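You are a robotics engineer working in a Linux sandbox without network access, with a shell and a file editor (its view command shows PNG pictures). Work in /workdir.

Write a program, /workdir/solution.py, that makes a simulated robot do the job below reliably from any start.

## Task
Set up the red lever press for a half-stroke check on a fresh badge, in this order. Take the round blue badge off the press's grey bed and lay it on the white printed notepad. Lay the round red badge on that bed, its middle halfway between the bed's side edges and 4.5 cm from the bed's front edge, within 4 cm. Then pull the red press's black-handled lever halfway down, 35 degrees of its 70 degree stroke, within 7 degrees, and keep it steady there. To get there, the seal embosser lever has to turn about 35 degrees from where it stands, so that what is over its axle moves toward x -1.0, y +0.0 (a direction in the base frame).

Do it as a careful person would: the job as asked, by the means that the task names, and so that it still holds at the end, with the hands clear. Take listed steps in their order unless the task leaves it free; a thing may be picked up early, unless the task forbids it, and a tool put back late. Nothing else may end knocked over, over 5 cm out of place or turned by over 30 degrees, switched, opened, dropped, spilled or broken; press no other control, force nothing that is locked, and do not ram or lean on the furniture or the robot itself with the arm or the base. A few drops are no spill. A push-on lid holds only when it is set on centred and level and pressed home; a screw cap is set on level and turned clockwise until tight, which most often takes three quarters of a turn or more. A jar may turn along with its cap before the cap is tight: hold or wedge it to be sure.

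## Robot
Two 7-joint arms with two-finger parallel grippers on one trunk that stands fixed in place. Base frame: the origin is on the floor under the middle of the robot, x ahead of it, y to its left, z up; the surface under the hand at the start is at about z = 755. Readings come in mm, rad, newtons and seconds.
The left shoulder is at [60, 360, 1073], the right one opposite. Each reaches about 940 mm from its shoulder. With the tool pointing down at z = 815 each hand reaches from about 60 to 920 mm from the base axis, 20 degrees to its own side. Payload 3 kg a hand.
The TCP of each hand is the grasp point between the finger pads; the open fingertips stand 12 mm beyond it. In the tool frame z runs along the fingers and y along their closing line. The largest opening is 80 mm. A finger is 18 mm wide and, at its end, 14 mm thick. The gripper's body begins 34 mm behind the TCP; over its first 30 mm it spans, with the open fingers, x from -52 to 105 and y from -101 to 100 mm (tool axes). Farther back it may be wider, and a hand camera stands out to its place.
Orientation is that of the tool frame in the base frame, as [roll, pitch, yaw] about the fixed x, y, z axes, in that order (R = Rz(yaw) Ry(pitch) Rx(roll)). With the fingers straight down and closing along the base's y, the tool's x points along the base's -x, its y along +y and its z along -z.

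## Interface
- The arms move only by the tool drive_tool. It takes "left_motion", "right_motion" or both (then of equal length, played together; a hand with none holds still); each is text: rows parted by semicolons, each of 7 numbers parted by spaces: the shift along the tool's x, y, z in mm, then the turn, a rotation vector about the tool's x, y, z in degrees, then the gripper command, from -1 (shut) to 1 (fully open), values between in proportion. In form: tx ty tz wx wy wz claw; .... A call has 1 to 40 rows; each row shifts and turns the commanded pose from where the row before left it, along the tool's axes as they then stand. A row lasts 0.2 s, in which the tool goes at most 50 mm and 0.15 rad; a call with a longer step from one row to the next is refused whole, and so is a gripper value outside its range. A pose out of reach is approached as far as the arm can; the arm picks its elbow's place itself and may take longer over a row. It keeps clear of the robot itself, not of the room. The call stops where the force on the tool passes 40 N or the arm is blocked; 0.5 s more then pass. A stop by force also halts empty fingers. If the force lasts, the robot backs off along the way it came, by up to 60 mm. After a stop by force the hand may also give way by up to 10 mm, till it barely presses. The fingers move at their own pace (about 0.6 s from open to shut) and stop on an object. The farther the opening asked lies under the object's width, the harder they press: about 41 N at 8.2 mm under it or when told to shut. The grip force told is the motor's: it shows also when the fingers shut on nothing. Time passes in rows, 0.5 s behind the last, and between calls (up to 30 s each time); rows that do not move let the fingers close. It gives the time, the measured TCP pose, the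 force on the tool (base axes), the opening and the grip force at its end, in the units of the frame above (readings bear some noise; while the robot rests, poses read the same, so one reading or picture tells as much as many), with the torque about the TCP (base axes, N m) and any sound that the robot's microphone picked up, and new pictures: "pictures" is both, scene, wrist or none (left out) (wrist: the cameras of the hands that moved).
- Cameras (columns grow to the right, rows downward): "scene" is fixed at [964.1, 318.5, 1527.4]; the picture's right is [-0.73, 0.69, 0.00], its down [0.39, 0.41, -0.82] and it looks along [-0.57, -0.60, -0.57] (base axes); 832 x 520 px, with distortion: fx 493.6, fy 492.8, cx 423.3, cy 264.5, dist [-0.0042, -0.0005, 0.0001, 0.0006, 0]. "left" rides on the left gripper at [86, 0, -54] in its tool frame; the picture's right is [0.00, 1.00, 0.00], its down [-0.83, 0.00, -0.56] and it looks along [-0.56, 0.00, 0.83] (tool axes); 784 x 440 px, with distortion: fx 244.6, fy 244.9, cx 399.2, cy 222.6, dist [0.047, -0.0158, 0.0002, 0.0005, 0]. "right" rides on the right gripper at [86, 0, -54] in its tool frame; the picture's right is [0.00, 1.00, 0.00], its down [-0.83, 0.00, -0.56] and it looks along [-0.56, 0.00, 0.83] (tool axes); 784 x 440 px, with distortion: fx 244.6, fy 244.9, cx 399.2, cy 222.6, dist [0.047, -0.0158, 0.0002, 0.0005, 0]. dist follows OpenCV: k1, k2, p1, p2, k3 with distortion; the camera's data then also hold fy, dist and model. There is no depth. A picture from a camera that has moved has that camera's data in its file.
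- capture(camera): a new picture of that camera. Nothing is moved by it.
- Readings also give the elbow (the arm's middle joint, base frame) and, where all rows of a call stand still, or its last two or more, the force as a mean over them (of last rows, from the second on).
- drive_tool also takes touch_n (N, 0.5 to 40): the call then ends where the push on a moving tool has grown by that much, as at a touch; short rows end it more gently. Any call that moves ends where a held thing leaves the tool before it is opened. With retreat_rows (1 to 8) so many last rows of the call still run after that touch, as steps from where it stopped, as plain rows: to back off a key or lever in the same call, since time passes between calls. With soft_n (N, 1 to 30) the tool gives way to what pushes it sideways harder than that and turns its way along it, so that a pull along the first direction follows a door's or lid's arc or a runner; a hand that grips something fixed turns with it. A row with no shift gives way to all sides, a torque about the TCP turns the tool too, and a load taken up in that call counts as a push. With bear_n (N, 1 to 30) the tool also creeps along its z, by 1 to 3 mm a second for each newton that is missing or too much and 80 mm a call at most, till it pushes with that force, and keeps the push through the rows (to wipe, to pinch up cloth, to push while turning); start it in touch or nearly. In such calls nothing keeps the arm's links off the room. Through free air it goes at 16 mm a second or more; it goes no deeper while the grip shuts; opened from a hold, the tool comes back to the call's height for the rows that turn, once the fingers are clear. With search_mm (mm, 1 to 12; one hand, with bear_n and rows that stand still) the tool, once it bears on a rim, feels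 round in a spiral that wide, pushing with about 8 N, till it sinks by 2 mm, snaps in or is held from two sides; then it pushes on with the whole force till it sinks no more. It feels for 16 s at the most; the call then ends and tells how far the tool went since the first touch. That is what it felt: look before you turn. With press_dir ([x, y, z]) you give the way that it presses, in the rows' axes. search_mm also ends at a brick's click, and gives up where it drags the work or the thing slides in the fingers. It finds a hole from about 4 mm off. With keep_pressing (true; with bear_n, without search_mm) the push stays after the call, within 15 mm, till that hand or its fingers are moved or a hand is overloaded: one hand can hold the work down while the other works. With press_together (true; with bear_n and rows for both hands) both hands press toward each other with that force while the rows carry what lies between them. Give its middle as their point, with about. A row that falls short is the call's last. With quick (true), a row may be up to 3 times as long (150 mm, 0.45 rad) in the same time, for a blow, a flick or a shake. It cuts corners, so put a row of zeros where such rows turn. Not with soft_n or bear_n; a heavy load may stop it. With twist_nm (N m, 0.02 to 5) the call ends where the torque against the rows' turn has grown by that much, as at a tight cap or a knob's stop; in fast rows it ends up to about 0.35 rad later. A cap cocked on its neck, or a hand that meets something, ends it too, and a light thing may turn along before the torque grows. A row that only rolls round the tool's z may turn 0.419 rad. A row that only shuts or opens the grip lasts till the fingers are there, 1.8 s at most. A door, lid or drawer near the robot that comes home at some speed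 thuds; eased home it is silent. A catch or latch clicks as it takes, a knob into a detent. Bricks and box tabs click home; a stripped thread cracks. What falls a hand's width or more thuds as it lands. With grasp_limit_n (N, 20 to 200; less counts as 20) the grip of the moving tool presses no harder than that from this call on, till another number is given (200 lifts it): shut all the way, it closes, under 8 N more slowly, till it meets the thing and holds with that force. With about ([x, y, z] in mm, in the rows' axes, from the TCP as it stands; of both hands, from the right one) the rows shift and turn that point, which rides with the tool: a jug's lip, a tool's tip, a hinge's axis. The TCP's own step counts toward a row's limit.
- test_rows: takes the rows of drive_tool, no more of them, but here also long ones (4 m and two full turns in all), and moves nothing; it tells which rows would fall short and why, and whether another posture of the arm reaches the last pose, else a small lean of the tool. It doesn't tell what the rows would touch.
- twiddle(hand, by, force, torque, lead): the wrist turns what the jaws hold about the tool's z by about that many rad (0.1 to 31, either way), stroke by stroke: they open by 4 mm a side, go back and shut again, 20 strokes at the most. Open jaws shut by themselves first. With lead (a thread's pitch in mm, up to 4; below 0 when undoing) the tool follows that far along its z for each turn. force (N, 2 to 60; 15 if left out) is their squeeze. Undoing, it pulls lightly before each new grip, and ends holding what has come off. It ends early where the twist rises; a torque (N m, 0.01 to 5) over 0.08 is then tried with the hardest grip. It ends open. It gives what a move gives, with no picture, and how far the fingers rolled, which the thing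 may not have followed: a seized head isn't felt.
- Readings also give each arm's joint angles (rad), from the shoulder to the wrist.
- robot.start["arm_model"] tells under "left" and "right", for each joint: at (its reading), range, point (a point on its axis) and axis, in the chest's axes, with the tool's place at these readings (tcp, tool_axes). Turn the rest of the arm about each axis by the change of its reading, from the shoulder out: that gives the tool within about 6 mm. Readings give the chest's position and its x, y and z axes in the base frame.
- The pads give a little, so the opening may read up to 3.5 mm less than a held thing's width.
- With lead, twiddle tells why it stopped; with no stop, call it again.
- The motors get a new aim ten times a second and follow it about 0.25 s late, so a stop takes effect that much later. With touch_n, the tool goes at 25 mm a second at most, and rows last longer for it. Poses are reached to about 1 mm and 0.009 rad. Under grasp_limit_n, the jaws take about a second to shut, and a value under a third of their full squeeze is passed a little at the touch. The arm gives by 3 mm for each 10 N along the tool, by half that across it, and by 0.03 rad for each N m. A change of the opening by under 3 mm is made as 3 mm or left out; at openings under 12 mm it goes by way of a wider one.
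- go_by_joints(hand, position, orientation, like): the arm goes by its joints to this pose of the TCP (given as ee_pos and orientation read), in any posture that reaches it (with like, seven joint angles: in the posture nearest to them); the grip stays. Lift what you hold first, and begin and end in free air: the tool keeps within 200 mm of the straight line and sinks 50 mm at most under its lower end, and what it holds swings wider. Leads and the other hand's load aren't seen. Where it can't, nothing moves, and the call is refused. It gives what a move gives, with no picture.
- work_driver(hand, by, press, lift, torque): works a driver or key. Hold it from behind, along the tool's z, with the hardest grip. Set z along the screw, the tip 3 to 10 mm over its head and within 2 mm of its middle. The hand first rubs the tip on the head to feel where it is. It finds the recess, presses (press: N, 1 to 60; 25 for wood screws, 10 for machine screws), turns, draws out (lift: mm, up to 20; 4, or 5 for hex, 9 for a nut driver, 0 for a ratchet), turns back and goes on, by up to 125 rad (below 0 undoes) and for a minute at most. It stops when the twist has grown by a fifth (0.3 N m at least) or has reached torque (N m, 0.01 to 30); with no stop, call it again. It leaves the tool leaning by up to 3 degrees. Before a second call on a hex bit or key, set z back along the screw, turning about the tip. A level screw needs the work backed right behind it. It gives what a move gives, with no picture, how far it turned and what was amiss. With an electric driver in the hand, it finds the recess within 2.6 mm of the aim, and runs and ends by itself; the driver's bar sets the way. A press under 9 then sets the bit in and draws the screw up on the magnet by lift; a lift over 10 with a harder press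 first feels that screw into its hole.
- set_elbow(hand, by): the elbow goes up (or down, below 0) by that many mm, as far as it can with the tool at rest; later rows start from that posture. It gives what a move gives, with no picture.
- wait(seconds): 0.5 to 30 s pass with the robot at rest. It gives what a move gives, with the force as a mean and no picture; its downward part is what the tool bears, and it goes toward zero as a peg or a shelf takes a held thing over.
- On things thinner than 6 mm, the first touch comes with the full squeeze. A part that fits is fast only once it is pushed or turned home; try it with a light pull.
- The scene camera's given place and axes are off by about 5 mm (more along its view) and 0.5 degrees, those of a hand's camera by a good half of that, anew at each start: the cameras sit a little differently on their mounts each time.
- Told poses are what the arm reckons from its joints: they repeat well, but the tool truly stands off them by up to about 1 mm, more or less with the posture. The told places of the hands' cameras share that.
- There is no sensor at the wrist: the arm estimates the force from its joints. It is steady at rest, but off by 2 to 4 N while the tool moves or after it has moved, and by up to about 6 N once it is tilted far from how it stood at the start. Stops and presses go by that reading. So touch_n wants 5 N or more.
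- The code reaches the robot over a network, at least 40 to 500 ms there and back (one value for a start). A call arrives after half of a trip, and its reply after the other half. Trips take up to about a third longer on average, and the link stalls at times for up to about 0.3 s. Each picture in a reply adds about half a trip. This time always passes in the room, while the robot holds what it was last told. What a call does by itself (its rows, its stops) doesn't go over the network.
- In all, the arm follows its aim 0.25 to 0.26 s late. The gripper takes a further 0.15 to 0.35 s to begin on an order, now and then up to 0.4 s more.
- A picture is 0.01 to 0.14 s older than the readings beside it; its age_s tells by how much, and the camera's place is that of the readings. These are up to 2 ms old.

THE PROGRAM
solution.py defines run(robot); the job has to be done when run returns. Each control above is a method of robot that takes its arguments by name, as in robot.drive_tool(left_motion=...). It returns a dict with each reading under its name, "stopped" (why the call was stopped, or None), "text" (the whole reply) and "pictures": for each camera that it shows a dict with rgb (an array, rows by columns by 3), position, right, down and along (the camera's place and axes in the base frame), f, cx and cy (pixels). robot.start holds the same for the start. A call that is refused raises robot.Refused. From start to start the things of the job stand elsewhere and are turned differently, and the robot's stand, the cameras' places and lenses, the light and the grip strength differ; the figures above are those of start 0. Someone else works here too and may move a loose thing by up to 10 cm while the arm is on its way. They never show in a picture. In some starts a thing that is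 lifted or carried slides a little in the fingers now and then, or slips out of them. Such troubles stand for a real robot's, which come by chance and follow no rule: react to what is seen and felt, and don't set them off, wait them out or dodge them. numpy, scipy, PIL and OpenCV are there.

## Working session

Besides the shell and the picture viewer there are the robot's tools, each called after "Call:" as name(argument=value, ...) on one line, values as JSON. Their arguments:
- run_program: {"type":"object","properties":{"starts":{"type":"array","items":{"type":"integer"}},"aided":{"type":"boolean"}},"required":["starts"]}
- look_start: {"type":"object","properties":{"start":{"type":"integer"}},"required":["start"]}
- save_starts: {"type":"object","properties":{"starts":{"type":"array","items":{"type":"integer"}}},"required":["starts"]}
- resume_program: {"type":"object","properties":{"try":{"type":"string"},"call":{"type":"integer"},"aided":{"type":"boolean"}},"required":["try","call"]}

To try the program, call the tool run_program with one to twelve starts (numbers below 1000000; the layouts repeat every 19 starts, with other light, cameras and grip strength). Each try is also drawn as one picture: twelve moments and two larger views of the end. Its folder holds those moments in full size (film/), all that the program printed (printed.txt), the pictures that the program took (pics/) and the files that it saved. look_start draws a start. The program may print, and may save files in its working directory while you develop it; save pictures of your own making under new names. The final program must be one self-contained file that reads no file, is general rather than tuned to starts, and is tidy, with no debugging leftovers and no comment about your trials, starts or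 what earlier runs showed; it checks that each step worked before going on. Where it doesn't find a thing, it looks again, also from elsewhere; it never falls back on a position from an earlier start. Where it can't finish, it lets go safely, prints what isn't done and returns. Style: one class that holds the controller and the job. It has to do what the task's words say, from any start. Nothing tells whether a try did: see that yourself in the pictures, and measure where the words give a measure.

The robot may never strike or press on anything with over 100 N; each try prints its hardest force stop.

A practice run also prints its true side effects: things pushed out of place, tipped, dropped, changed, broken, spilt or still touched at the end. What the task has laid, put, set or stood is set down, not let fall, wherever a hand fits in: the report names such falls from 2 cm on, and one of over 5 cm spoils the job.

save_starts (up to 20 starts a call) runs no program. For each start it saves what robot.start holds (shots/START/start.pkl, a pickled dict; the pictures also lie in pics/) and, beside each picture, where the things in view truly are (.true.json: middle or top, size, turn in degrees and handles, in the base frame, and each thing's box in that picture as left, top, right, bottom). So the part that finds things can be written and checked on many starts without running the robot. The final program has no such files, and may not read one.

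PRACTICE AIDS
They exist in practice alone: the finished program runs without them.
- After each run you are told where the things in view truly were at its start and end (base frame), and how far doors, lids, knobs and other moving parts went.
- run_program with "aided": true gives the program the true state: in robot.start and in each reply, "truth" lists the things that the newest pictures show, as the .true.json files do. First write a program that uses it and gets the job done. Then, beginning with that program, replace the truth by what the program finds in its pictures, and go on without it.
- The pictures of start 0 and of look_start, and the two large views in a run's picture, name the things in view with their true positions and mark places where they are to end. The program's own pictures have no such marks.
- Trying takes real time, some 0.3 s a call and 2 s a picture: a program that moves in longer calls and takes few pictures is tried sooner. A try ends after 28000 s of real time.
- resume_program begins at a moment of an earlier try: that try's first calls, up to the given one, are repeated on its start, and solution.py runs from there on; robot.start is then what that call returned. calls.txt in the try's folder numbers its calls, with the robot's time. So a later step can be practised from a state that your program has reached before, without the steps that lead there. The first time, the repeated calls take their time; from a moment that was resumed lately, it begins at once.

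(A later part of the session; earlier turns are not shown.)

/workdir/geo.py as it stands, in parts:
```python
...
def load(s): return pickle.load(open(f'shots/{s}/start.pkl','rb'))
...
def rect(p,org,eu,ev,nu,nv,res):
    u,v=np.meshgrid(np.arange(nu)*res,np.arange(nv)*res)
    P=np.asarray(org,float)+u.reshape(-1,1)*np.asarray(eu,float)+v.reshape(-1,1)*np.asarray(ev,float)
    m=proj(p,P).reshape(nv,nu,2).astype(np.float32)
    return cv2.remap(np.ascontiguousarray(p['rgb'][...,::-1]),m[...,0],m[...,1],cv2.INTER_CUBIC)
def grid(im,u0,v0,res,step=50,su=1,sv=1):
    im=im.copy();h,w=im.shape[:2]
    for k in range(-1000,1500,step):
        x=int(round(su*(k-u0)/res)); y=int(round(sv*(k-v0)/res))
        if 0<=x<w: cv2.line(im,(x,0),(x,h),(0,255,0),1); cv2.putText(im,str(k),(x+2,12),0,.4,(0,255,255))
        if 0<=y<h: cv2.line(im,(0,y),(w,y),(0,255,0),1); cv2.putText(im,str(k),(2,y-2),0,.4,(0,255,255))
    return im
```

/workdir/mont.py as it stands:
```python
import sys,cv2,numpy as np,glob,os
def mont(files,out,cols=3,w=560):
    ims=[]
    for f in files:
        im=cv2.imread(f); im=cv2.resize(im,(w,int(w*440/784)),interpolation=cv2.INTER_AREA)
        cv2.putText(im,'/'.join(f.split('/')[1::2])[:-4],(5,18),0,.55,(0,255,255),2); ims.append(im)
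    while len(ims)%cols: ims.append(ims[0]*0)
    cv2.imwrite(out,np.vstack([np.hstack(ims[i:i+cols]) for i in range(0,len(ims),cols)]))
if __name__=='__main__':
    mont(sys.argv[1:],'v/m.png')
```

Call:
run_program(starts=[0,2,4,11,15,16], aided=true)

```text
start 0: the program ran to its end; ended at 40 s after 29 calls; force stops 0; side effects: none; picture: runs/003_start0/film.png
truly, at the start (base frame, mm): blue badge blank middle [546.0, -200.0, 799.0], turned -90.0 degrees; pad of statements middle [529.0, -525.0, 758.0], turned -99.0 degrees; red badge blank middle [573.0, 0.0, 759.0], turned -116.0 degrees; seal embosser bed top [591.0, -200.0, 795.0], turned -90.0 degrees; seal embosser lever middle [650.0, -254.0, 1010.0], turned to 0.0 degrees (shut 0.0, open 70.0)
truly, at the end (base frame, mm): blue badge blank middle [546.0, -200.0, 799.0], turned -90.0 degrees; pad of statements middle [529.0, -525.0, 758.0], turned -99.0 degrees; red badge blank middle [573.0, 0.0, 759.0], turned -116.0 degrees; seal embosser bed top [591.0, -200.0, 795.0], turned -90.0 degrees; seal embosser lever middle [650.0, -254.0, 1010.0], turned to 0.0 degrees (shut 0.0, open 70.0); red membership book middle [685.0, 65.0, 757.0], turned -90.0 degrees; seal embosser ram middle [630.0, -200.0, 837.0], slid to -1.0 (shut -1.0, open 31.0); seal embosser middle [620.0, -200.0, 838.0], turned -90.0 degrees; cream cabinet top drawer key middle [371.0, -48.0, 684.0], turned to -0.0 degrees (shut 0.0, open 90.0); cream cabinet top drawer middle [515.0, -57.0, 590.0], slid to 0.0 (shut 0.0, open 285.0); paid stamp middle [810.0, 30.0, 794.0], turned -90.0 degrees; ink pad middle [865.0, 155.0, 763.0], turned -90.0 degrees; bronze tea tin middle [915.0, 38.0, 819.0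], turned -100.0 degrees; bronze tea tin lid middle [915.0, 38.0, 899.0], turned -100.0 degrees; badge press ram middle [750.0, -340.0, 840.0], slid to -1.0 (shut -1.0, open 31.0); grey-green rag middle [718.0, 371.0, 774.0], its own corners [[659.0, 441.0, 759.0], [773.0, 393.0, 761.0], [730.0, 212.0, 765.0], [732.0, 429.0, 797.0]], 30% lying open
truly, parts that move: seal embosser lever turns from 0 (shut) to 70 (open) degrees: 0 at the start, 0 to 0 on the way, 0 at the end; badge press lever turns from 0 (shut) to 70 (open) degrees: 0 at the start, 0 to 0 on the way, 0 at the end; badge press ram slides from -1 (shut) to 31 (open) mm: -1 at the start, -1 to -1 on the way, -1 at the end; seal embosser ram slides from -1 (shut) to 31 (open) mm: -1 at the start, -1 to -1 on the way, -1 at the end; cream cabinet top drawer key turns from 0 (shut) to 90 (open) degrees: -0 at the start, -0 to -0 on the way, -0 at the end; cream cabinet top drawer slides from 0 (shut) to 285 (open) mm: 0 at the start, 0 to 0 on the way, 0 at the end
197, -0.003, 0.387, 1.759, -0.002, 1.393, 0.194]
lever right t 25.2 err [ 0.3 -0.4 -0.5] rot [0.4 0.1 0.5] F [0.2, -0.9, 1.6] w 80.0 0.1 None q [-0.232, -0.257, 0.157, 2.009, 0.047, 1.389, -1.145]
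 right t 27.8 err [-0.8  2.2 -0.2] rot [ 0.  -0.1 -0.4] F [1.3, 0.3, -0.5] w 80.0 0.1 None q [-0.497, -0.796, 0.124, 2.306, 0.089, 1.627, -0.398]
survey left t 30.6 err [-0.1 -0.3  0.9] rot [0.1 0.  0.2] F [-0.6, -1.2, 0.0] w 80.0 0.0 None q [0.613, 0.41, -0.068, 1.169, 0.164, 1.787, 0.567]
survey left t 32.0 err [-0.2  0.1 -0.3] rot [-0.3 -0.1 -0.3] F [0.0, -1.8, -0.9] w 80.0 0.0 None q [0.543, 0.244, -0.103, 1.412, 0.14, 1.723, 0.44]
survey left t 33.4 err [ 0.9  0.4 -1. ] rot [0.4 0.  0.3] F [0.6, 0.3, -0.8] w 80.0 0.0 None q [0.646, 0.18, -0.024, 1.503, 0.152, 1.676, 0.628]
TEST -90 every row is in reach
TEST -45 every row is in reach
TEST 0 every row is in reach
TEST 45 every row is in reach
TEST 90 every row is in reach
 left t 36.1 err [ 0.1 -0.1  1. ] rot [-0.1  0.1  0. ] F [-0.2, -0.4, -0.3] w 80.0 0.0 None q [0.679, 0.072, -0.026, 1.731, -0.169, 1.133, 0.707]
hover left t 38.4 err [-0.2 -0.9 -0.8] rot [-0.1 -0.  -0.1] F [-0.9, -0.3, 0.9] w 80.0 0.1 None q [0.761, 0.335, -0.105, 2.189, -0.302, 0.429, 0.929]
hover left t 39.7 err [ 0.4  0.9 -0.7] rot [-0.1  0.1 -0.1] F [-0.6, -1.3, -0.1] w 80.0 0.1 None q [0.745, 0.529, -0.12, 2.115, -0.316, 0.305, 0.939]
{'blue badge blank': [546.0, -200.0, 799.0], 'pad of statements': [529.0, -525.0, 758.0], 'red badge blank': [573.0, 0.0, 759.0], 'seal embosser bed': None, 'seal embosser lever': [650.0, -254.0, 1010.0], 'badge press lever': [770.0, -404.0, 1013.0], 'black binder clip': [650.0, -665.0, 820.0], 'black fuser gear': [450.0, -665.0, 817.0], 'pickup roller': [450.0, -740.0, 827.0], 'old mains adapter': [550.0, -665.0, 784.0], 'white drive gear': [550.0, -740.0, 817.0], 'badge press ram': [750.0, -340.0, 840.0], 'seal embosser': [620.0, -200.0, 838.0], 'seal embosser ram': [630.0, -200.0, 837.0], 'cream cabinet top drawer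 key': [371.0, -48.0, 684.0], 'badge press': [770.0, -340.0, 839.0], 'red membership book': [685.0, 65.0, 757.0], 'cream cabinet top drawer': [515.0, -57.0, 590.0], 'paid stamp': [810.0, 30.0, 794.0], 'pad of order forms': [925.0, -233.0, 909.0], 'green document wallet': [958.0, -233.0, 916.0], 'black glue gun': [780.0, -550.0, 788.0], 'ink pad': [865.0, 155.0, 763.0], 'bronze tea tin lid': [915.0, 38.0, 899.0], 'bronze tea tin': [915.0, 38.0, 819.0], 'grey-green rag': [718.0, 371.0, 774.0]}

start 2: the program ran to its end; ended at 44 s after 29 calls; force stops 0; side effects: none; picture: runs/003_start2/film.png
truly, at the start (base frame, mm): blue badge blank middle [496.0, -150.0, 799.0], turned -90.0 degrees; pad of statements middle [462.0, -422.0, 758.0], turned -28.0 degrees; red badge blank middle [389.0, 187.0, 759.0], turned -90.0 degrees; seal embosser bed top [541.0, -150.0, 795.0], turned -90.0 degrees; seal embosser lever middle [600.0, -204.0, 1010.0], turned to 0.0 degrees (shut 0.0, open 70.0); badge press lever middle [720.0, -354.0, 1013.0], turned to 0.0 degrees (shut 0.0, open 70.0)
truly, at the end (base frame, mm): blue badge blank middle [496.0, -150.0, 799.0], turned -90.0 degrees; pad of statements middle [462.0, -422.0, 758.0], turned -28.0 degrees; red badge blank middle [389.0, 187.0, 759.0], turned -90.0 degrees; seal embosser bed top [541.0, -150.0, 795.0], turned -90.0 degrees; seal embosser lever middle [600.0, -204.0, 1010.0], turned to 0.0 degrees (shut 0.0, open 70.0); cream cabinet top drawer key middle [321.0, 2.0, 684.0], turned to -0.0 degrees (shut 0.0, open 90.0); red membership book middle [635.0, 115.0, 757.0], turned -90.0 degrees; cream cabinet top drawer middle [465.0, -7.0, 590.0], slid to 0.0 (shut 0.0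, open 285.0); grey-green rag middle [668.0, 421.0, 774.0], its own corners [[609.0, 491.0, 759.0], [723.0, 443.0, 761.0], [680.0, 262.0, 765.0], [682.0, 479.0, 797.0]], 30% lying open; seal embosser ram middle [580.0, -150.0, 837.0], slid to -1.0 (shut -1.0, open 31.0); seal embosser middle [570.0, -150.0, 838.0], turned -90.0 degrees; paid stamp middle [760.0, 80.0, 794.0], turned -90.0 degrees; folded newspaper middle [500.0, 325.0, 462.0], its own corners [[358.0, 406.0, 440.0], [359.0, 236.0, 445.0], [648.0, 245.0, 462.0], [641.0, 415.0, 463.0]], 100% lying open; ink pad middle [815.0, 205.0, 763.0], turned -90.0 degrees; badge press lever middle [720.0, -354.0, 1013.0], turned to 0.0 degrees (shut 0.0, open 70.0)
truly, parts that move: seal embosser lever turns from 0 (shut) to 70 (open) degrees: 0 at the start, 0 to 0 on the way, 0 at the end; badge press lever turns from 0 (shut) to 70 (open) degrees: 0 at the start, 0 to 0 on the way, 0 at the end; badge press ram slides from -1 (shut) to 31 (open) mm: -1 at the start, -1 to -1 on the way, -1 at the end; seal embosser ram slides from -1 (shut) to 31 (open) mm: -1 at the start, -1 to -1 on the way, -1 at the end; cream cabinet top drawer key turns from 0 (shut) to 90 (open) degrees: -0 at the start, -0 to -0 on the way, -0 at the end; cream cabinet top drawer slides from 0 (shut) to 285 (open) mm: 0 at the start, 0 to 0 on the way, 0 at the end
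23.9 err [ 1.5 -0.9 -0.7] rot [0.2 0.3 0. ] F [-0.6, -0.2, 1.5] w 80.1 0.0 None q [-0.082, -0.124, 0.356, 1.887, 0.049, 1.375, 0.264]
lever right t 26.7 err [-1.4  0.9 -0.4] rot [-0.2 -0.1  0. ] F [0.4, -0.6, 0.6] w 80.1 0.0 None q [-0.031, -0.415, 0.079, 2.159, 0.03, 1.395, -1.012]
 right t 29.5 err [-1.  -0.5 -0.8] rot [ 0.3 -0.2 -0.5] F [-0.4, 1.1, 1.3] w 80.1 0.2 None q [-0.361, -0.785, 0.033, 2.306, 0.03, 1.62, -0.328]
survey left t 31.9 err [-1.6  1.8 -0.2] rot [-0.1  0.2  0.1] F [-0.4, 0.4, 0.4] w 80.1 0.1 None q [0.298, -0.442, 0.098, 2.178, 0.143, 1.649, 0.377]
survey left t 34.0 err [ 0.6 -1.4  0.1] rot [-0.1 -0.3  0.1] F [0.8, 0.4, 1.4] w 80.1 0.0 None q [0.241, -0.513, 0.0, 2.238, 0.063, 1.669, 0.239]
survey left t 35.6 err [-0.7  0.3  0.4] rot [ 0.2  0.  -0.4] F [0.5, 0.5, -0.6] w 80.1 0.0 None q [0.337, -0.637, 0.124, 2.325, 0.18, 1.691, 0.422]
TEST -90 every row is in reach
TEST -45 every row is in reach
TEST 0 every row is in reach
TEST 45 every row is in reach
TEST 90 every row is in reach
 left t 39.1 err [ 0.8  0.1 -0.4] rot [ 0.3  0.5 -0. ] F [-0.4, 0.1, 1.3] w 80.1 0.0 None q [0.283, -0.754, 0.199, 2.498, 0.026, 1.161, 0.436]
hover left t 41.8 err [ 0.8 -1.6 -0.4] rot [-0.4 -0.5  0.2] F [0.4, -1.4, 0.3] w 80.1 0.0 None q [-0.023, -0.363, 0.794, 3.033, 0.424, 0.182, 0.356]
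hover left t 43.8 err [ 0.8 -0.1  0.5] rot [ 0.1 -0.   0.1] F [0.1, 0.1, -0.6] w 80.1 0.0 None q [-1.511, -0.187, 2.098, 2.964, -0.079, -0.133, 0.693]
{'blue badge blank': [496.0, -150.0, 799.0], 'pad of statements': [462.0, -422.0, 758.0], 'red badge blank': [389.0, 187.0, 759.0], 'seal embosser bed': None, 'seal embosser lever': [600.0, -204.0, 1010.0], 'badge press lever': [720.0, -354.0, 1013.0], 'black binder clip': [500.0, -615.0, 820.0], 'black fuser gear': [400.0, -615.0, 817.0], 'badge press ram': [700.0, -290.0, 840.0], 'seal embosser': [570.0, -150.0, 838.0], 'old mains adapter': [400.0, -615.0, 784.0], 'seal embosser ram': [580.0, -150.0, 837.0], 'cream cabinet top drawer key': [321.0, 2.0, 684.0], 'badge press': [720.0, -290.0, 839.0], 'red membership book': [635.0, 115.0, 757.0], 'paid stamp': [760.0, 80.0, 794.0], 'pad of order forms': [875.0, -183.0, 909.0], 'black glue gun': [730.0, -500.0, 788.0], 'green document wallet': [908.0, -183.0, 916.0], 'blue gel pen': [880.0, -353.0, 828.0], 'cream cabinet top drawer': [465.0, -7.0, 590.0], 'grey-green rag': [668.0, 421.0, 774.0], 'folded newspaper': [500.0, 325.0, 462.0], 'ink pad': [815.0, 205.0, 763.0]}

start 4: the program ran to its end; ended at 32 s after 29 calls; force stops 0; side effects: none; picture: runs/003_start4/film.png
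truly, at the start (base frame, mm): blue badge blank middle [596.0, -150.0, 799.0], turned -90.0 degrees; pad of statements middle [604.0, -465.0, 758.0], turned 5.0 degrees; red badge blank middle [531.0, 89.0, 759.0], turned -146.0 degrees; seal embosser bed top [641.0, -150.0, 795.0], turned -90.0 degrees; seal embosser lever middle [700.0, -204.0, 1010.0], turned to 0.0 degrees (shut 0.0, open 70.0)
truly, at the end (base frame, mm): blue badge blank middle [656.0, -156.0, 799.0], turned -90.0 degrees; pad of statements middle [604.0, -465.0, 758.0], turned 5.0 degrees; red badge blank middle [531.0, 89.0, 759.0], turned -146.0 degrees; seal embosser bed top [641.0, -150.0, 795.0], turned -90.0 degrees; seal embosser lever middle [700.0, -204.0, 1010.0], turned to 0.0 degrees (shut 0.0, open 70.0); cream cabinet top drawer key middle [421.0, 2.0, 684.0], turned to -0.0 degrees (shut 0.0, open 90.0); red membership book middle [735.0, 115.0, 757.0], turned -90.0 degrees; cream cabinet top drawer middle [565.0, -7.0, 590.0], slid to 0.0 (shut 0.0, open 285.0); seal embosser ram middle [680.0, -150.0, 837.0], slid to -1.0 (shut -1.0, open 31.0); seal embosser middle [670.0, -150.0, 838.0], turned -90.0 degrees; paid stamp middle [860.0, 80.0, 794.0], turned -90.0 degrees; ink pad middle [915.0, 205.0, 763.0], turned -90.0 degrees; grey-green rag middle [768.0, 421.0, 774.0], its own corners [[709.0, 491.0, 759.0], [823.0, 443.0, 761.0], [780.0, 262.0, 765.0], [782.0, 479.0, 797.0]], 30% lying open
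truly, parts that move: seal embosser lever turns from 0 (shut) to 70 (open) degrees: 0 at the start, 0 to 0 on the way, 0 at the end; badge press lever turns from 0 (shut) to 70 (open) degrees: 0 at the start, 0 to 0 on the way, 0 at the end; badge press ram slides from -1 (shut) to 31 (open) mm: -1 at the start, -1 to -1 on the way, -1 at the end; seal embosser ram slides from -1 (shut) to 31 (open) mm: -1 at the start, -1 to -1 on the way, -1 at the end; cream cabinet top drawer key turns from 0 (shut) to 90 (open) degrees: -0 at the start, -0 to -0 on the way, -0 at the end; cream cabinet top drawer slides from 0 (shut) to 285 (open) mm: 0 at the start, 0 to 0 on the way, 0 at the end
7.8 err [-0.6 -0.6 -0.1] rot [ 0.1  0.3 -0.3] F [0.9, -0.8, 1.3] w 79.9 0.1 None q [0.138, 0.194, 0.129, 1.504, -0.023, 1.45, 0.274]
lever right t 20.2 err [ 1.3  0.2 -0.4] rot [ 0.2 -0.2  0.6] F [0.3, 0.1, -0.7] w 79.9 0.0 None q [0.005, -0.099, 0.04, 1.845, 0.009, 1.393, -1.014]
 right t 22.6 err [-1.6  1.3  0.5] rot [-0.2 -0.1 -0.5] F [0.9, -0.5, -1.6] w 79.9 0.0 None q [-0.255, -0.789, -0.024, 2.306, -0.021, 1.621, -0.265]
survey left t 24.8 err [-0.7  0.2  0.9] rot [-0.2 -0.1  0.2] F [1.6, 2.6, 1.4] w 79.9 0.0 None q [0.435, 0.096, 0.042, 1.609, 0.119, 1.669, 0.478]
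survey left t 25.8 err [ 1.   0.6 -0.7] rot [ 0.   0.  -0.3] F [1.5, 1.9, 1.8] w 79.9 0.2 None q [0.363, -0.003, -0.016, 1.731, 0.087, 1.662, 0.337]
survey left t 27.0 err [-0.4 -0.7  0.5] rot [ 0.3  0.  -0.2] F [1.7, 1.3, -0.7] w 79.9 0.0 None q [0.449, -0.096, 0.086, 1.841, 0.136, 1.627, 0.524]
TEST -90 every row is in reach
TEST -45 every row is in reach
TEST 0 every row is in reach
TEST 45 every row is in reach
TEST 90 every row is in reach
 left t 29.0 err [0.  0.2 0. ] rot [-0.2  0.1  0.4] F [1.1, 1.5, -0.1] w 79.9 0.1 None q [0.426, -0.195, 0.124, 2.047, -0.126, 1.068, 0.607]
hover left t 31.3 err [-0.4  0.4 -0.3] rot [-0.2  0.1  0. ] F [1.0, 1.5, 3.3] w 79.9 0.0 None q [0.405, 0.141, 0.131, 2.487, -0.478, 0.323, 0.974]
hover left t 32.3 err [-0.2  0.7 -0.1] rot [ 0.1 -0.2 -0. ] F [1.4, 0.9, 0.5] w 79.9 0.1 None q [0.522, 0.372, -0.037, 2.391, -0.654, 0.182, 1.121]
{'blue badge blank': [656.0, -156.0, 799.0], 'pad of statements': [604.0, -465.0, 758.0], 'red badge blank': [531.0, 89.0, 759.0], 'seal embosser bed': None, 'seal embosser lever': [700.0, -204.0, 1010.0], 'badge press lever': [820.0, -354.0, 1013.0], 'black binder clip': [700.0, -615.0, 820.0], 'black fuser gear': [500.0, -615.0, 817.0], 'old mains adapter': [600.0, -615.0, 784.0], 'badge press ram': [800.0, -290.0, 840.0], 'white drive gear': [600.0, -690.0, 817.0], 'pickup roller': [500.0, -690.0, 827.0], 'badge press': [820.0, -290.0, 839.0], 'seal embosser': [670.0, -150.0, 838.0], 'seal embosser ram': [680.0, -150.0, 837.0], 'cream cabinet top drawer key': [421.0, 2.0, 684.0], 'red membership book': [735.0, 115.0, 757.0], 'cream cabinet top drawer': [565.0, -7.0, 590.0], 'paid stamp': [860.0, 80.0, 794.0], 'pad of order forms': [975.0, -183.0, 909.0], 'black glue gun': [830.0, -500.0, 788.0], 'green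 document wallet': [1008.0, -183.0, 916.0], 'ink pad': [915.0, 205.0, 763.0], 'grey-green rag': [768.0, 421.0, 774.0]}

start 11: the program ran to its end; ended at 36 s after 29 calls; force stops 0; side effects: none; picture: runs/003_start11/film.png
truly, at the start (base frame, mm): blue badge blank middle [446.0, -150.0, 799.0], turned -90.0 degrees; pad of statements middle [392.0, -444.0, 758.0], turned -40.0 degrees; red badge blank middle [328.0, -95.0, 759.0], turned 29.0 degrees; seal embosser bed top [491.0, -150.0, 795.0], turned -90.0 degrees; seal embosser lever middle [550.0, -204.0, 1010.0], turned to 0.0 degrees (shut 0.0, open 70.0); badge press lever middle [670.0, -354.0, 1013.0], turned to 0.0 degrees (shut 0.0, open 70.0)
truly, at the end (base frame, mm): blue badge blank middle [446.0, -150.0, 799.0], turned -90.0 degrees; pad of statements middle [392.0, -444.0, 758.0], turned -40.0 degrees; red badge blank middle [328.0, -95.0, 759.0], turned 29.0 degrees; seal embosser bed top [491.0, -150.0, 795.0], turned -90.0 degrees; seal embosser lever middle [550.0, -204.0, 1010.0], turned to 0.0 degrees (shut 0.0, open 70.0); cream cabinet top drawer key middle [271.0, 2.0, 684.0], turned to -0.0 degrees (shut 0.0, open 90.0); seal embosser ram middle [530.0, -150.0, 837.0], slid to -1.0 (shut -1.0, open 31.0); seal embosser middle [520.0, -150.0, 838.0], turned -90.0 degrees; cream cabinet top drawer middle [415.0, -7.0, 590.0], slid to 0.0 (shut 0.0, open 285.0); red membership book middle [585.0, 115.0, 757.0], turned -90.0 degrees; badge press ram middle [650.0, -290.0, 840.0], slid to -1.0 (shut -1.0, open 31.0); brown toner carton middle [455.0, -294.0, 515.0], turned -90.0 degrees; badge press lever middle [670.0, -354.0, 1013.0], turned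 to 0.0 degrees (shut 0.0, open 70.0); badge press middle [670.0, -290.0, 839.0], turned -90.0 degrees; paid stamp middle [710.0, 80.0, 794.0], turned -90.0 degrees
truly, parts that move: seal embosser lever turns from 0 (shut) to 70 (open) degrees: 0 at the start, 0 to 0 on the way, 0 at the end; badge press lever turns from 0 (shut) to 70 (open) degrees: 0 at the start, 0 to 0 on the way, 0 at the end; badge press ram slides from -1 (shut) to 31 (open) mm: -1 at the start, -1 to -1 on the way, -1 at the end; seal embosser ram slides from -1 (shut) to 31 (open) mm: -1 at the start, -1 to -1 on the way, -1 at the end; cream cabinet top drawer key turns from 0 (shut) to 90 (open) degrees: -0 at the start, -0 to -0 on the way, -0 at the end; cream cabinet top drawer slides from 0 (shut) to 285 (open) mm: 0 at the start, 0 to 0 on the way, 0 at the end
0.8 -0.1] rot [ 0.1 -0.1  0. ] F [0.1, -0.8, 0.6] w 79.9 0.0 None q [0.044, -0.791, 0.309, 2.443, 0.22, 1.464, 0.239]
lever right t 18.1 err [0.3 0.8 0.1] rot [0.1 0.1 0. ] F [0.1, -2.3, 0.9] w 79.9 0.0 None q [-0.056, -0.283, 0.34, 2.042, 0.098, 1.37, 0.253]
lever right t 20.5 err [-0.4 -0.5 -0.8] rot [0.3 0.2 0.3] F [0.0, -2.3, 2.4] w 79.9 0.1 None q [0.063, -0.564, 0.002, 2.279, 0.005, 1.428, -0.988]
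 right t 22.9 err [-0.1  0.2  1.3] rot [-0.2 -0.4 -0.3] F [-1.1, -2.0, 0.9] w 79.9 0.1 None q [-0.297, -0.785, -0.002, 2.302, -0.002, 1.616, -0.291]
survey left t 26.5 err [0.8 1.2 1.4] rot [-0.  -0.3 -0. ] F [-1.5, 1.4, -0.3] w 79.9 0.0 None q [0.7, -0.019, 0.253, 1.765, 0.213, 1.548, 0.93]
survey left t 28.2 err [-0.7 -1.4 -1. ] rot [-0.1  0.2  0.1] F [0.1, 0.9, 0.8] w 79.9 0.0 None q [0.646, -0.211, 0.195, 1.976, 0.237, 1.555, 0.808]
survey left t 30.2 err [1.  1.3 0. ] rot [0.1 0.2 0.1] F [-1.3, -1.0, 0.5] w 79.9 0.1 None q [0.721, -0.141, 0.319, 1.902, 0.271, 1.513, 1.0]
TEST -90 every row is in reach
TEST -45 every row is in reach
TEST 0 every row is in reach
TEST 45 every row is in reach
TEST 90 every row is in reach
 left t 32.4 err [-0.5 -0.2  0.7] rot [-0.  -0.3 -0.1] F [-0.3, 1.1, -0.7] w 79.9 0.0 None q [0.686, -0.202, 0.394, 2.016, -0.169, 1.19, 1.129]
hover left t 35.4 err [-0.6 -0.7  0.2] rot [-0.1  0.1 -0. ] F [-1.3, 1.8, -0.2] w 79.9 0.1 None q [0.764, 0.168, 0.356, 2.407, -0.593, 0.536, 1.62]
hover left t 36.4 err [-0.7 -0.6 -0.5] rot [0.1 0.2 0. ] F [-2.0, 0.8, 1.1] w 79.9 0.0 None q [0.805, 0.375, 0.246, 2.337, -0.822, 0.431, 1.782]
{'blue badge blank': [446.0, -150.0, 799.0], 'pad of statements': [392.0, -444.0, 758.0], 'red badge blank': [328.0, -95.0, 759.0], 'seal embosser bed': None, 'seal embosser lever': [550.0, -204.0, 1010.0], 'badge press lever': [670.0, -354.0, 1013.0], 'black binder clip': [450.0, -615.0, 820.0], 'black fuser gear': [350.0, -615.0, 817.0], 'pickup roller': [350.0, -690.0, 827.0], 'old mains adapter': [350.0, -615.0, 784.0], 'badge press ram': [650.0, -290.0, 840.0], 'seal embosser': [520.0, -150.0, 838.0], 'seal embosser ram': [530.0, -150.0, 837.0], 'cream cabinet top drawer key': [271.0, 2.0, 684.0], 'badge press': [670.0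, -290.0, 839.0], 'red membership book': [585.0, 115.0, 757.0], 'cream cabinet top drawer': [415.0, -7.0, 590.0], 'paid stamp': [710.0, 80.0, 794.0], 'pad of order forms': [825.0, -183.0, 909.0], 'brown toner carton': [455.0, -294.0, 515.0], 'green document wallet': [858.0, -183.0, 916.0]}

start 15: the program ran to its end; ended at 35 s after 29 calls; force stops 0; side effects: none; picture: runs/003_start15/film.png
truly, at the start (base frame, mm): blue badge blank middle [446.0, -150.0, 799.0], turned -90.0 degrees; pad of statements middle [462.0, -417.0, 758.0], turned 168.0 degrees; red badge blank middle [645.0, -11.0, 759.0], turned -11.0 degrees; seal embosser bed top [491.0, -150.0, 795.0], turned -90.0 degrees; seal embosser lever middle [550.0, -204.0, 1010.0], turned to 0.0 degrees (shut 0.0, open 70.0); badge press lever middle [670.0, -354.0, 1013.0], turned to 0.0 degrees (shut 0.0, open 70.0)
truly, at the end (base frame, mm): blue badge blank middle [446.0, -150.0, 799.0], turned -90.0 degrees; pad of statements middle [462.0, -417.0, 758.0], turned 168.0 degrees; red badge blank middle [645.0, -11.0, 759.0], turned -11.0 degrees; seal embosser bed top [491.0, -150.0, 795.0], turned -90.0 degrees; seal embosser lever middle [550.0, -204.0, 1010.0], turned to 0.0 degrees (shut 0.0, open 70.0); paid stamp middle [710.0, 80.0, 794.0], turned -90.0 degrees; red membership book middle [585.0, 115.0, 757.0], turned -90.0 degrees; seal embosser middle [520.0, -150.0, 838.0], turned -90.0 degrees; bronze tea tin middle [815.0, 88.0, 819.0], turned -100.0 degrees; seal embosser ram middle [530.0, -150.0, 837.0], slid to -1.0 (shut -1.0, open 31.0); bronze tea tin lid middle [815.0, 88.0, 899.0], turned -100.0 degrees; ink pad middle [765.0, 205.0,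 763.0], turned -90.0 degrees; pad of order forms middle [825.0, -183.0, 909.0], turned -90.0 degrees; empty alcohol bottle middle [925.0, 8.0, 859.0], turned -90.0 degrees; badge press ram middle [650.0, -290.0, 840.0], slid to -1.0 (shut -1.0, open 31.0); badge press middle [670.0, -290.0, 839.0], turned -90.0 degrees
truly, parts that move: seal embosser lever turns from 0 (shut) to 70 (open) degrees: 0 at the start, 0 to 0 on the way, 0 at the end; badge press lever turns from 0 (shut) to 70 (open) degrees: 0 at the start, 0 to 0 on the way, 0 at the end; badge press ram slides from -1 (shut) to 31 (open) mm: -1 at the start, -1 to -1 on the way, -1 at the end; seal embosser ram slides from -1 (shut) to 31 (open) mm: -1 at the start, -1 to -1 on the way, -1 at the end; cream cabinet top drawer key turns from 0 (shut) to 90 (open) degrees: -0 at the start, -0 to -0 on the way, -0 at the end
1] F [-1.5, -1.4, 0.1] w 80.1 0.1 None q [0.007, -0.278, 0.288, 2.044, 0.075, 1.37, 0.272]
lever right t 20.0 err [ 0.1 -0.6  0.3] rot [ 0.3 -0.1  0.3] F [0.0, 0.6, -0.3] w 80.1 0.2 None q [0.089, -0.565, -0.019, 2.279, -0.005, 1.424, -0.979]
 right t 22.4 err [-0.1  0.9 -0.1] rot [ 0.2 -0.1 -0.2] F [-1.0, 0.6, 0.4] w 80.1 0.1 None q [-0.251, -0.784, -0.03, 2.304, -0.017, 1.62, -0.271]
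survey left t 25.7 err [-10.3  13.6   1.3] rot [-0.2 -0.8  0.3] F [0.9, -1.1, 0.8] w 80.1 0.0 None q [0.527, 0.897, -0.082, 0.339, 0.211, 2.119, 0.564]
survey left t 27.0 err [ 0.1  1.  -0.3] rot [ 0.1  0.2 -0. ] F [-0.3, -2.0, 0.9] w 80.1 0.1 None q [0.445, 0.579, -0.044, 0.897, 0.133, 1.908, 0.436]
survey left t 28.3 err [-0.7 -0.1  0.5] rot [0.2 0.2 0. ] F [-0.2, 0.6, 0.6] w 80.1 0.1 None q [0.571, 0.445, 0.005, 1.115, 0.141, 1.805, 0.595]
TEST -90 every row is in reach
TEST -45 every row is in reach
TEST 0 every row is in reach
TEST 45 every row is in reach
TEST 90 every row is in reach
 left t 31.9 err [ 0.9 -0.2  0.1] rot [-0.1 -0.2 -0.2] F [-1.1, -0.2, 1.0] w 80.1 0.0 None q [0.354, 0.361, 0.192, 1.328, 0.164, 1.325, -1.073]
hover left t 34.3 err [-0.6  1.2 -0.6] rot [0.1 0.2 0.1] F [0.2, 0.2, 1.9] w 80.1 0.0 None q [0.332, 0.545, 0.166, 1.82, 0.236, 0.679, -1.276]
hover left t 35.4 err [ 0.5 -0.9  1. ] rot [-0.1  0.1 -0. ] F [-0.5, -0.7, 1.2] w 80.1 0.0 None q [0.356, 0.705, 0.176, 1.763, 0.223, 0.569, -1.269]
{'blue badge blank': [446.0, -150.0, 799.0], 'pad of statements': [462.0, -417.0, 758.0], 'red badge blank': [645.0, -11.0, 759.0], 'seal embosser bed': None, 'seal embosser lever': [550.0, -204.0, 1010.0], 'badge press lever': [670.0, -354.0, 1013.0], 'badge press ram': [650.0, -290.0, 840.0], 'black binder clip': [450.0, -615.0, 820.0], 'black fuser gear': [350.0, -615.0, 817.0], 'badge press': [670.0, -290.0, 839.0], 'seal embosser': [520.0, -150.0, 838.0], 'seal embosser ram': [530.0, -150.0, 837.0], 'cream cabinet top drawer key': [271.0, 2.0, 684.0], 'red membership book': [585.0, 115.0, 757.0], 'paid stamp': [710.0, 80.0, 794.0], 'pad of order forms': [825.0, -183.0, 909.0], 'green document wallet': [858.0, -183.0, 916.0], 'black glue gun': [680.0, -500.0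, 788.0], 'blue gel pen': [830.0, -353.0, 828.0], 'bronze tea tin lid': [815.0, 88.0, 899.0], 'alcohol bottle cap': [925.0, 8.0, 959.0], 'clipboard of invoices': [887.0, -183.0, 941.0], 'bronze tea tin': [815.0, 88.0, 819.0], 'empty alcohol bottle': [925.0, 8.0, 859.0], 'ink pad': [765.0, 205.0, 763.0]}

start 16: the program ran to its end; ended at 39 s after 29 calls; force stops 0; side effects: none; picture: runs/003_start16/film.png
truly, at the start (base frame, mm): blue badge blank middle [496.0, -150.0, 799.0], turned -90.0 degrees; pad of statements middle [396.0, -425.0, 758.0], turned -29.0 degrees; red badge blank middle [337.0, -2.0, 759.0], turned 25.0 degrees; seal embosser bed top [541.0, -150.0, 795.0], turned -90.0 degrees; seal embosser lever middle [600.0, -204.0, 1010.0], turned to 0.0 degrees (shut 0.0, open 70.0); badge press lever middle [720.0, -354.0, 1013.0], turned to 0.0 degrees (shut 0.0, open 70.0)
truly, at the end (base frame, mm): blue badge blank middle [496.0, -150.0, 799.0], turned -90.0 degrees; pad of statements middle [396.0, -425.0, 758.0], turned -29.0 degrees; red badge blank middle [337.0, -2.0, 759.0], turned 25.0 degrees; seal embosser bed top [541.0, -150.0, 795.0], turned -90.0 degrees; seal embosser lever middle [600.0, -204.0, 1010.0], turned to 0.0 degrees (shut 0.0, open 70.0); cream cabinet top drawer key middle [321.0, 2.0, 684.0], turned to -0.0 degrees (shut 0.0, open 90.0); cream cabinet top drawer middle [465.0, -7.0, 590.0], slid to 0.0 (shut 0.0, open 285.0); seal embosser ram middle [580.0, -150.0, 837.0], slid to -1.0 (shut -1.0, open 31.0); seal embosser middle [570.0, -150.0, 838.0], turned -90.0 degrees; red membership book middle [635.0, 115.0, 757.0], turned -90.0 degrees; badge press lever middle [720.0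, -354.0, 1013.0], turned to 0.0 degrees (shut 0.0, open 70.0)
truly, parts that move: seal embosser lever turns from 0 (shut) to 70 (open) degrees: 0 at the start, 0 to 0 on the way, 0 at the end; badge press lever turns from 0 (shut) to 70 (open) degrees: 0 at the start, 0 to 0 on the way, 0 at the end; seal embosser ram slides from -1 (shut) to 31 (open) mm: -1 at the start, -1 to -1 on the way, -1 at the end; badge press ram slides from -1 (shut) to 31 (open) mm: -1 at the start, -1 to -1 on the way, -1 at the end; cream cabinet top drawer key turns from 0 (shut) to 90 (open) degrees: -0 at the start, -0 to -0 on the way, -0 at the end; cream cabinet top drawer slides from 0 (shut) to 285 (open) mm: 0 at the start, 0 to 0 on the way, 0 at the end
ot [-0.1 -0.3 -0. ] F [0.5, 0.3, 0.5] w 80.0 0.0 None q [-0.035, -0.641, 0.347, 2.344, 0.204, 1.408, 0.213]
lever right t 20.7 err [ 0.4 -0.9 -0.1] rot [-0.   0.4 -0.1] F [0.3, 0.3, 0.3] w 80.0 0.0 None q [-0.115, -0.127, 0.389, 1.887, 0.051, 1.379, 0.262]
lever right t 23.6 err [-0.2  0.6 -0.6] rot [ 0.1 -0.1 -0.1] F [0.5, 0.0, 1.1] w 80.0 0.1 None q [-0.096, -0.415, 0.129, 2.155, 0.054, 1.396, -1.033]
 right t 26.3 err [0.  0.  0.1] rot [ 0.  -0.3 -0. ] F [0.7, 1.3, 0.8] w 80.0 0.1 None q [-0.407, -0.787, 0.065, 2.306, 0.047, 1.616, -0.358]
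survey left t 28.9 err [-1.9 -0.4 -0.4] rot [ 0.1 -0.1 -0.1] F [0.1, -0.2, 0.5] w 80.0 0.0 None q [0.59, -0.229, 0.22, 1.99, 0.234, 1.564, 0.773]
survey left t 30.4 err [ 0.5  0.6 -0.4] rot [-0.2  0.2 -0. ] F [1.4, -2.7, -0.3] w 80.0 0.0 None q [0.539, -0.396, 0.134, 2.145, 0.215, 1.599, 0.639]
survey left t 32.0 err [-0.3 -0.5 -0.8] rot [ 0.3  0.1 -0.2] F [1.0, -1.2, 0.3] w 80.0 0.2 None q [0.649, -0.367, 0.251, 2.119, 0.288, 1.559, 0.846]
TEST -90 every row is in reach
TEST -45 every row is in reach
TEST 0 every row is in reach
TEST 45 every row is in reach
TEST 90 every row is in reach
 left t 35.2 err [0.4 0.1 0.7] rot [-0.2  0.1  0.2] F [-2.2, 0.2, 0.6] w 80.0 0.1 None q [0.571, -0.457, 0.358, 2.25, -0.052, 1.161, 0.927]
hover left t 37.8 err [1.5 1.3 0.2] rot [ 0.4 -0.2 -0.1] F [-1.3, -0.1, 0.3] w 80.0 0.0 None q [0.377, -0.037, 0.614, 2.677, -0.539, 0.405, 1.477]
hover left t 39.0 err [ 0.  -0.4  0.3] rot [-0.  -0.  -0.2] F [-1.0, 0.7, 2.5] w 80.0 0.1 None q [0.394, 0.265, 0.48, 2.557, -1.091, 0.358, 1.881]
{'blue badge blank': [496.0, -150.0, 799.0], 'pad of statements': [396.0, -425.0, 758.0], 'red badge blank': [337.0, -2.0, 759.0], 'seal embosser bed': None, 'seal embosser lever': [600.0, -204.0, 1010.0], 'badge press lever': [720.0, -354.0, 1013.0], 'black fuser gear': [400.0, -615.0, 817.0], 'black binder clip': [500.0, -615.0, 820.0], 'old mains adapter': [400.0, -615.0, 784.0], 'pickup roller': [400.0, -690.0, 827.0], 'seal embosser ram': [580.0, -150.0, 837.0], 'seal embosser': [570.0, -150.0, 838.0], 'badge press ram': [700.0, -290.0, 840.0], 'cream cabinet top drawer key': [321.0, 2.0, 684.0], 'badge press': [720.0, -290.0, 839.0], 'red membership book': [635.0, 115.0, 757.0], 'cream cabinet top drawer': [465.0, -7.0, 590.0], 'paid stamp': [760.0, 80.0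, 794.0], 'pad of order forms': [875.0, -183.0, 909.0], 'brown toner carton': [505.0, -294.0, 515.0], 'green document wallet': [908.0, -183.0, 916.0]}
```

```bash
cd /workdir; ls runs/003_start4/pics/*.png | xargs -n1 basename | tr '\n' ' '; grep -h TEST runs/003_start*/printed.txt | grep -v "every row is in reach" | cut -c1-400; grep -h "TEST -90 {" runs/003_start0/printed.txt | cut -c1-300; python3 mont.py $(ls runs/003_start4/pics/0*_right.png | sed -n '2p;5,10p') $(ls runs/003_start15/pics/0*_left.png | sed -n '3p;5p')
```

```text
000_left.png 000_right.png 000_scene.png 002_right.png 003_right.png 005_right.png 011_right.png 012_right.png 014_right.png 015_right.png 019_right.png 020_right.png 023_left.png 024_left.png 025_left.png 033_left.png 034_left.png TEST -90 {'stopped': None, 'text': 'every row is in reach', 'every row is in reach': '', 'pictures': {}}
```

View /workdir/v/m.png

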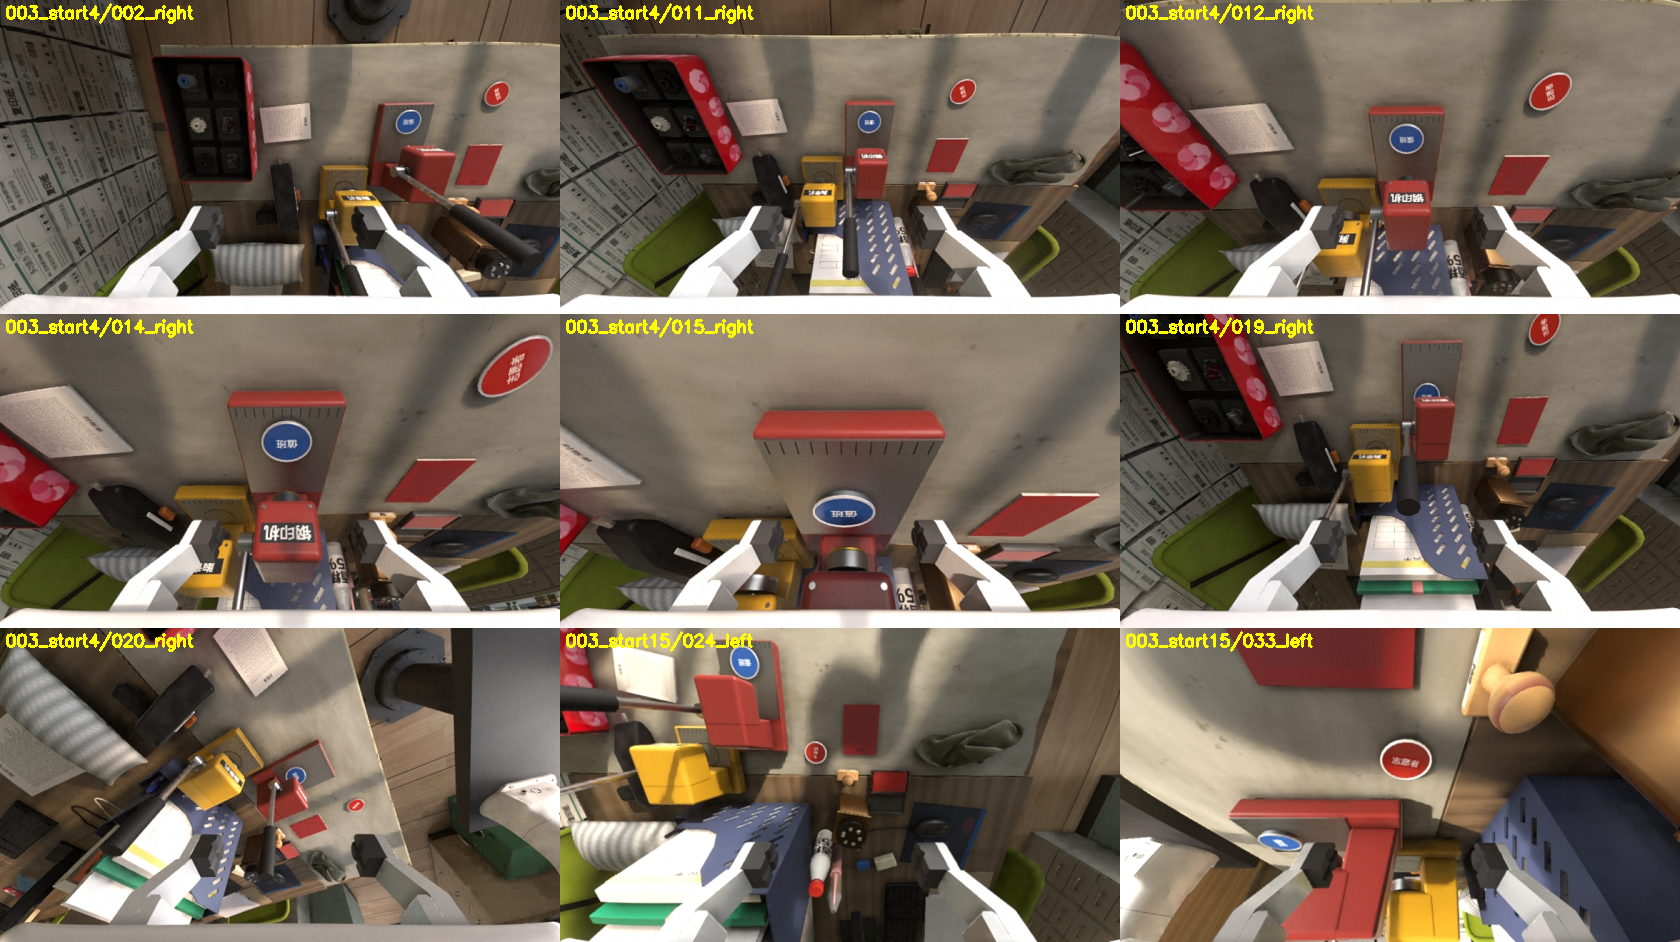

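```bash
cd /workdir; cat >> geo.py <<'EOF'
def pic(path):
    p=json.load(open(path+'.json'));p['rgb']=cv2.imread(path+'.png')[...,::-1].copy()
    for k in ('position','right','down','along','dist'): p[k]=np.array(p[k],float)
    return p
EOF
python3 -c "
from geo import *
o=[]
p=pic('runs/003_start15/pics/033_left');b=np.array([491,-150,0.])
p['rgb']=cv2.convertScaleAbs(p['rgb'],alpha=1.3)
o.append(grid(rect(p,b+[-100,35,950],[1,0,0],[0,0,-1],780,600,1/3),-100,950,1/3,20,1,-1))
p=pic('runs/003_start4/pics/014_right');b=np.array([641,-150,0.])
p['rgb']=cv2.convertScaleAbs(p['rgb'],alpha=1.3)
o.append(grid(rect(p,b+[4,80,950],[0,-1,0],[0,0,-1],480,600,1/3),80,950,1/3,20,-1,-1))
r=[np.hstack(o)];o=[]
p=pic('runs/003_start4/pics/012_right')
o.append(grid(rect(p,b+[-110,75,795],[1,0,0],[0,-1,0],600,450,1/3),-110,75,1/3,20,1,-1))
p=pic('runs/003_start4/pics/015_right')
p['rgb']=cv2.convertScaleAbs(p['rgb'],alpha=1.3)
o.append(grid(rect(p,b+[4,110,900],[0,-1,0],[0,0,-1],660,450,1/3),110,900,1/3,20,-1,-1))
r.append(np.hstack(o))
cv2.imwrite('v/a.png',np.vstack(r))
"
```

```text
(no output)
```

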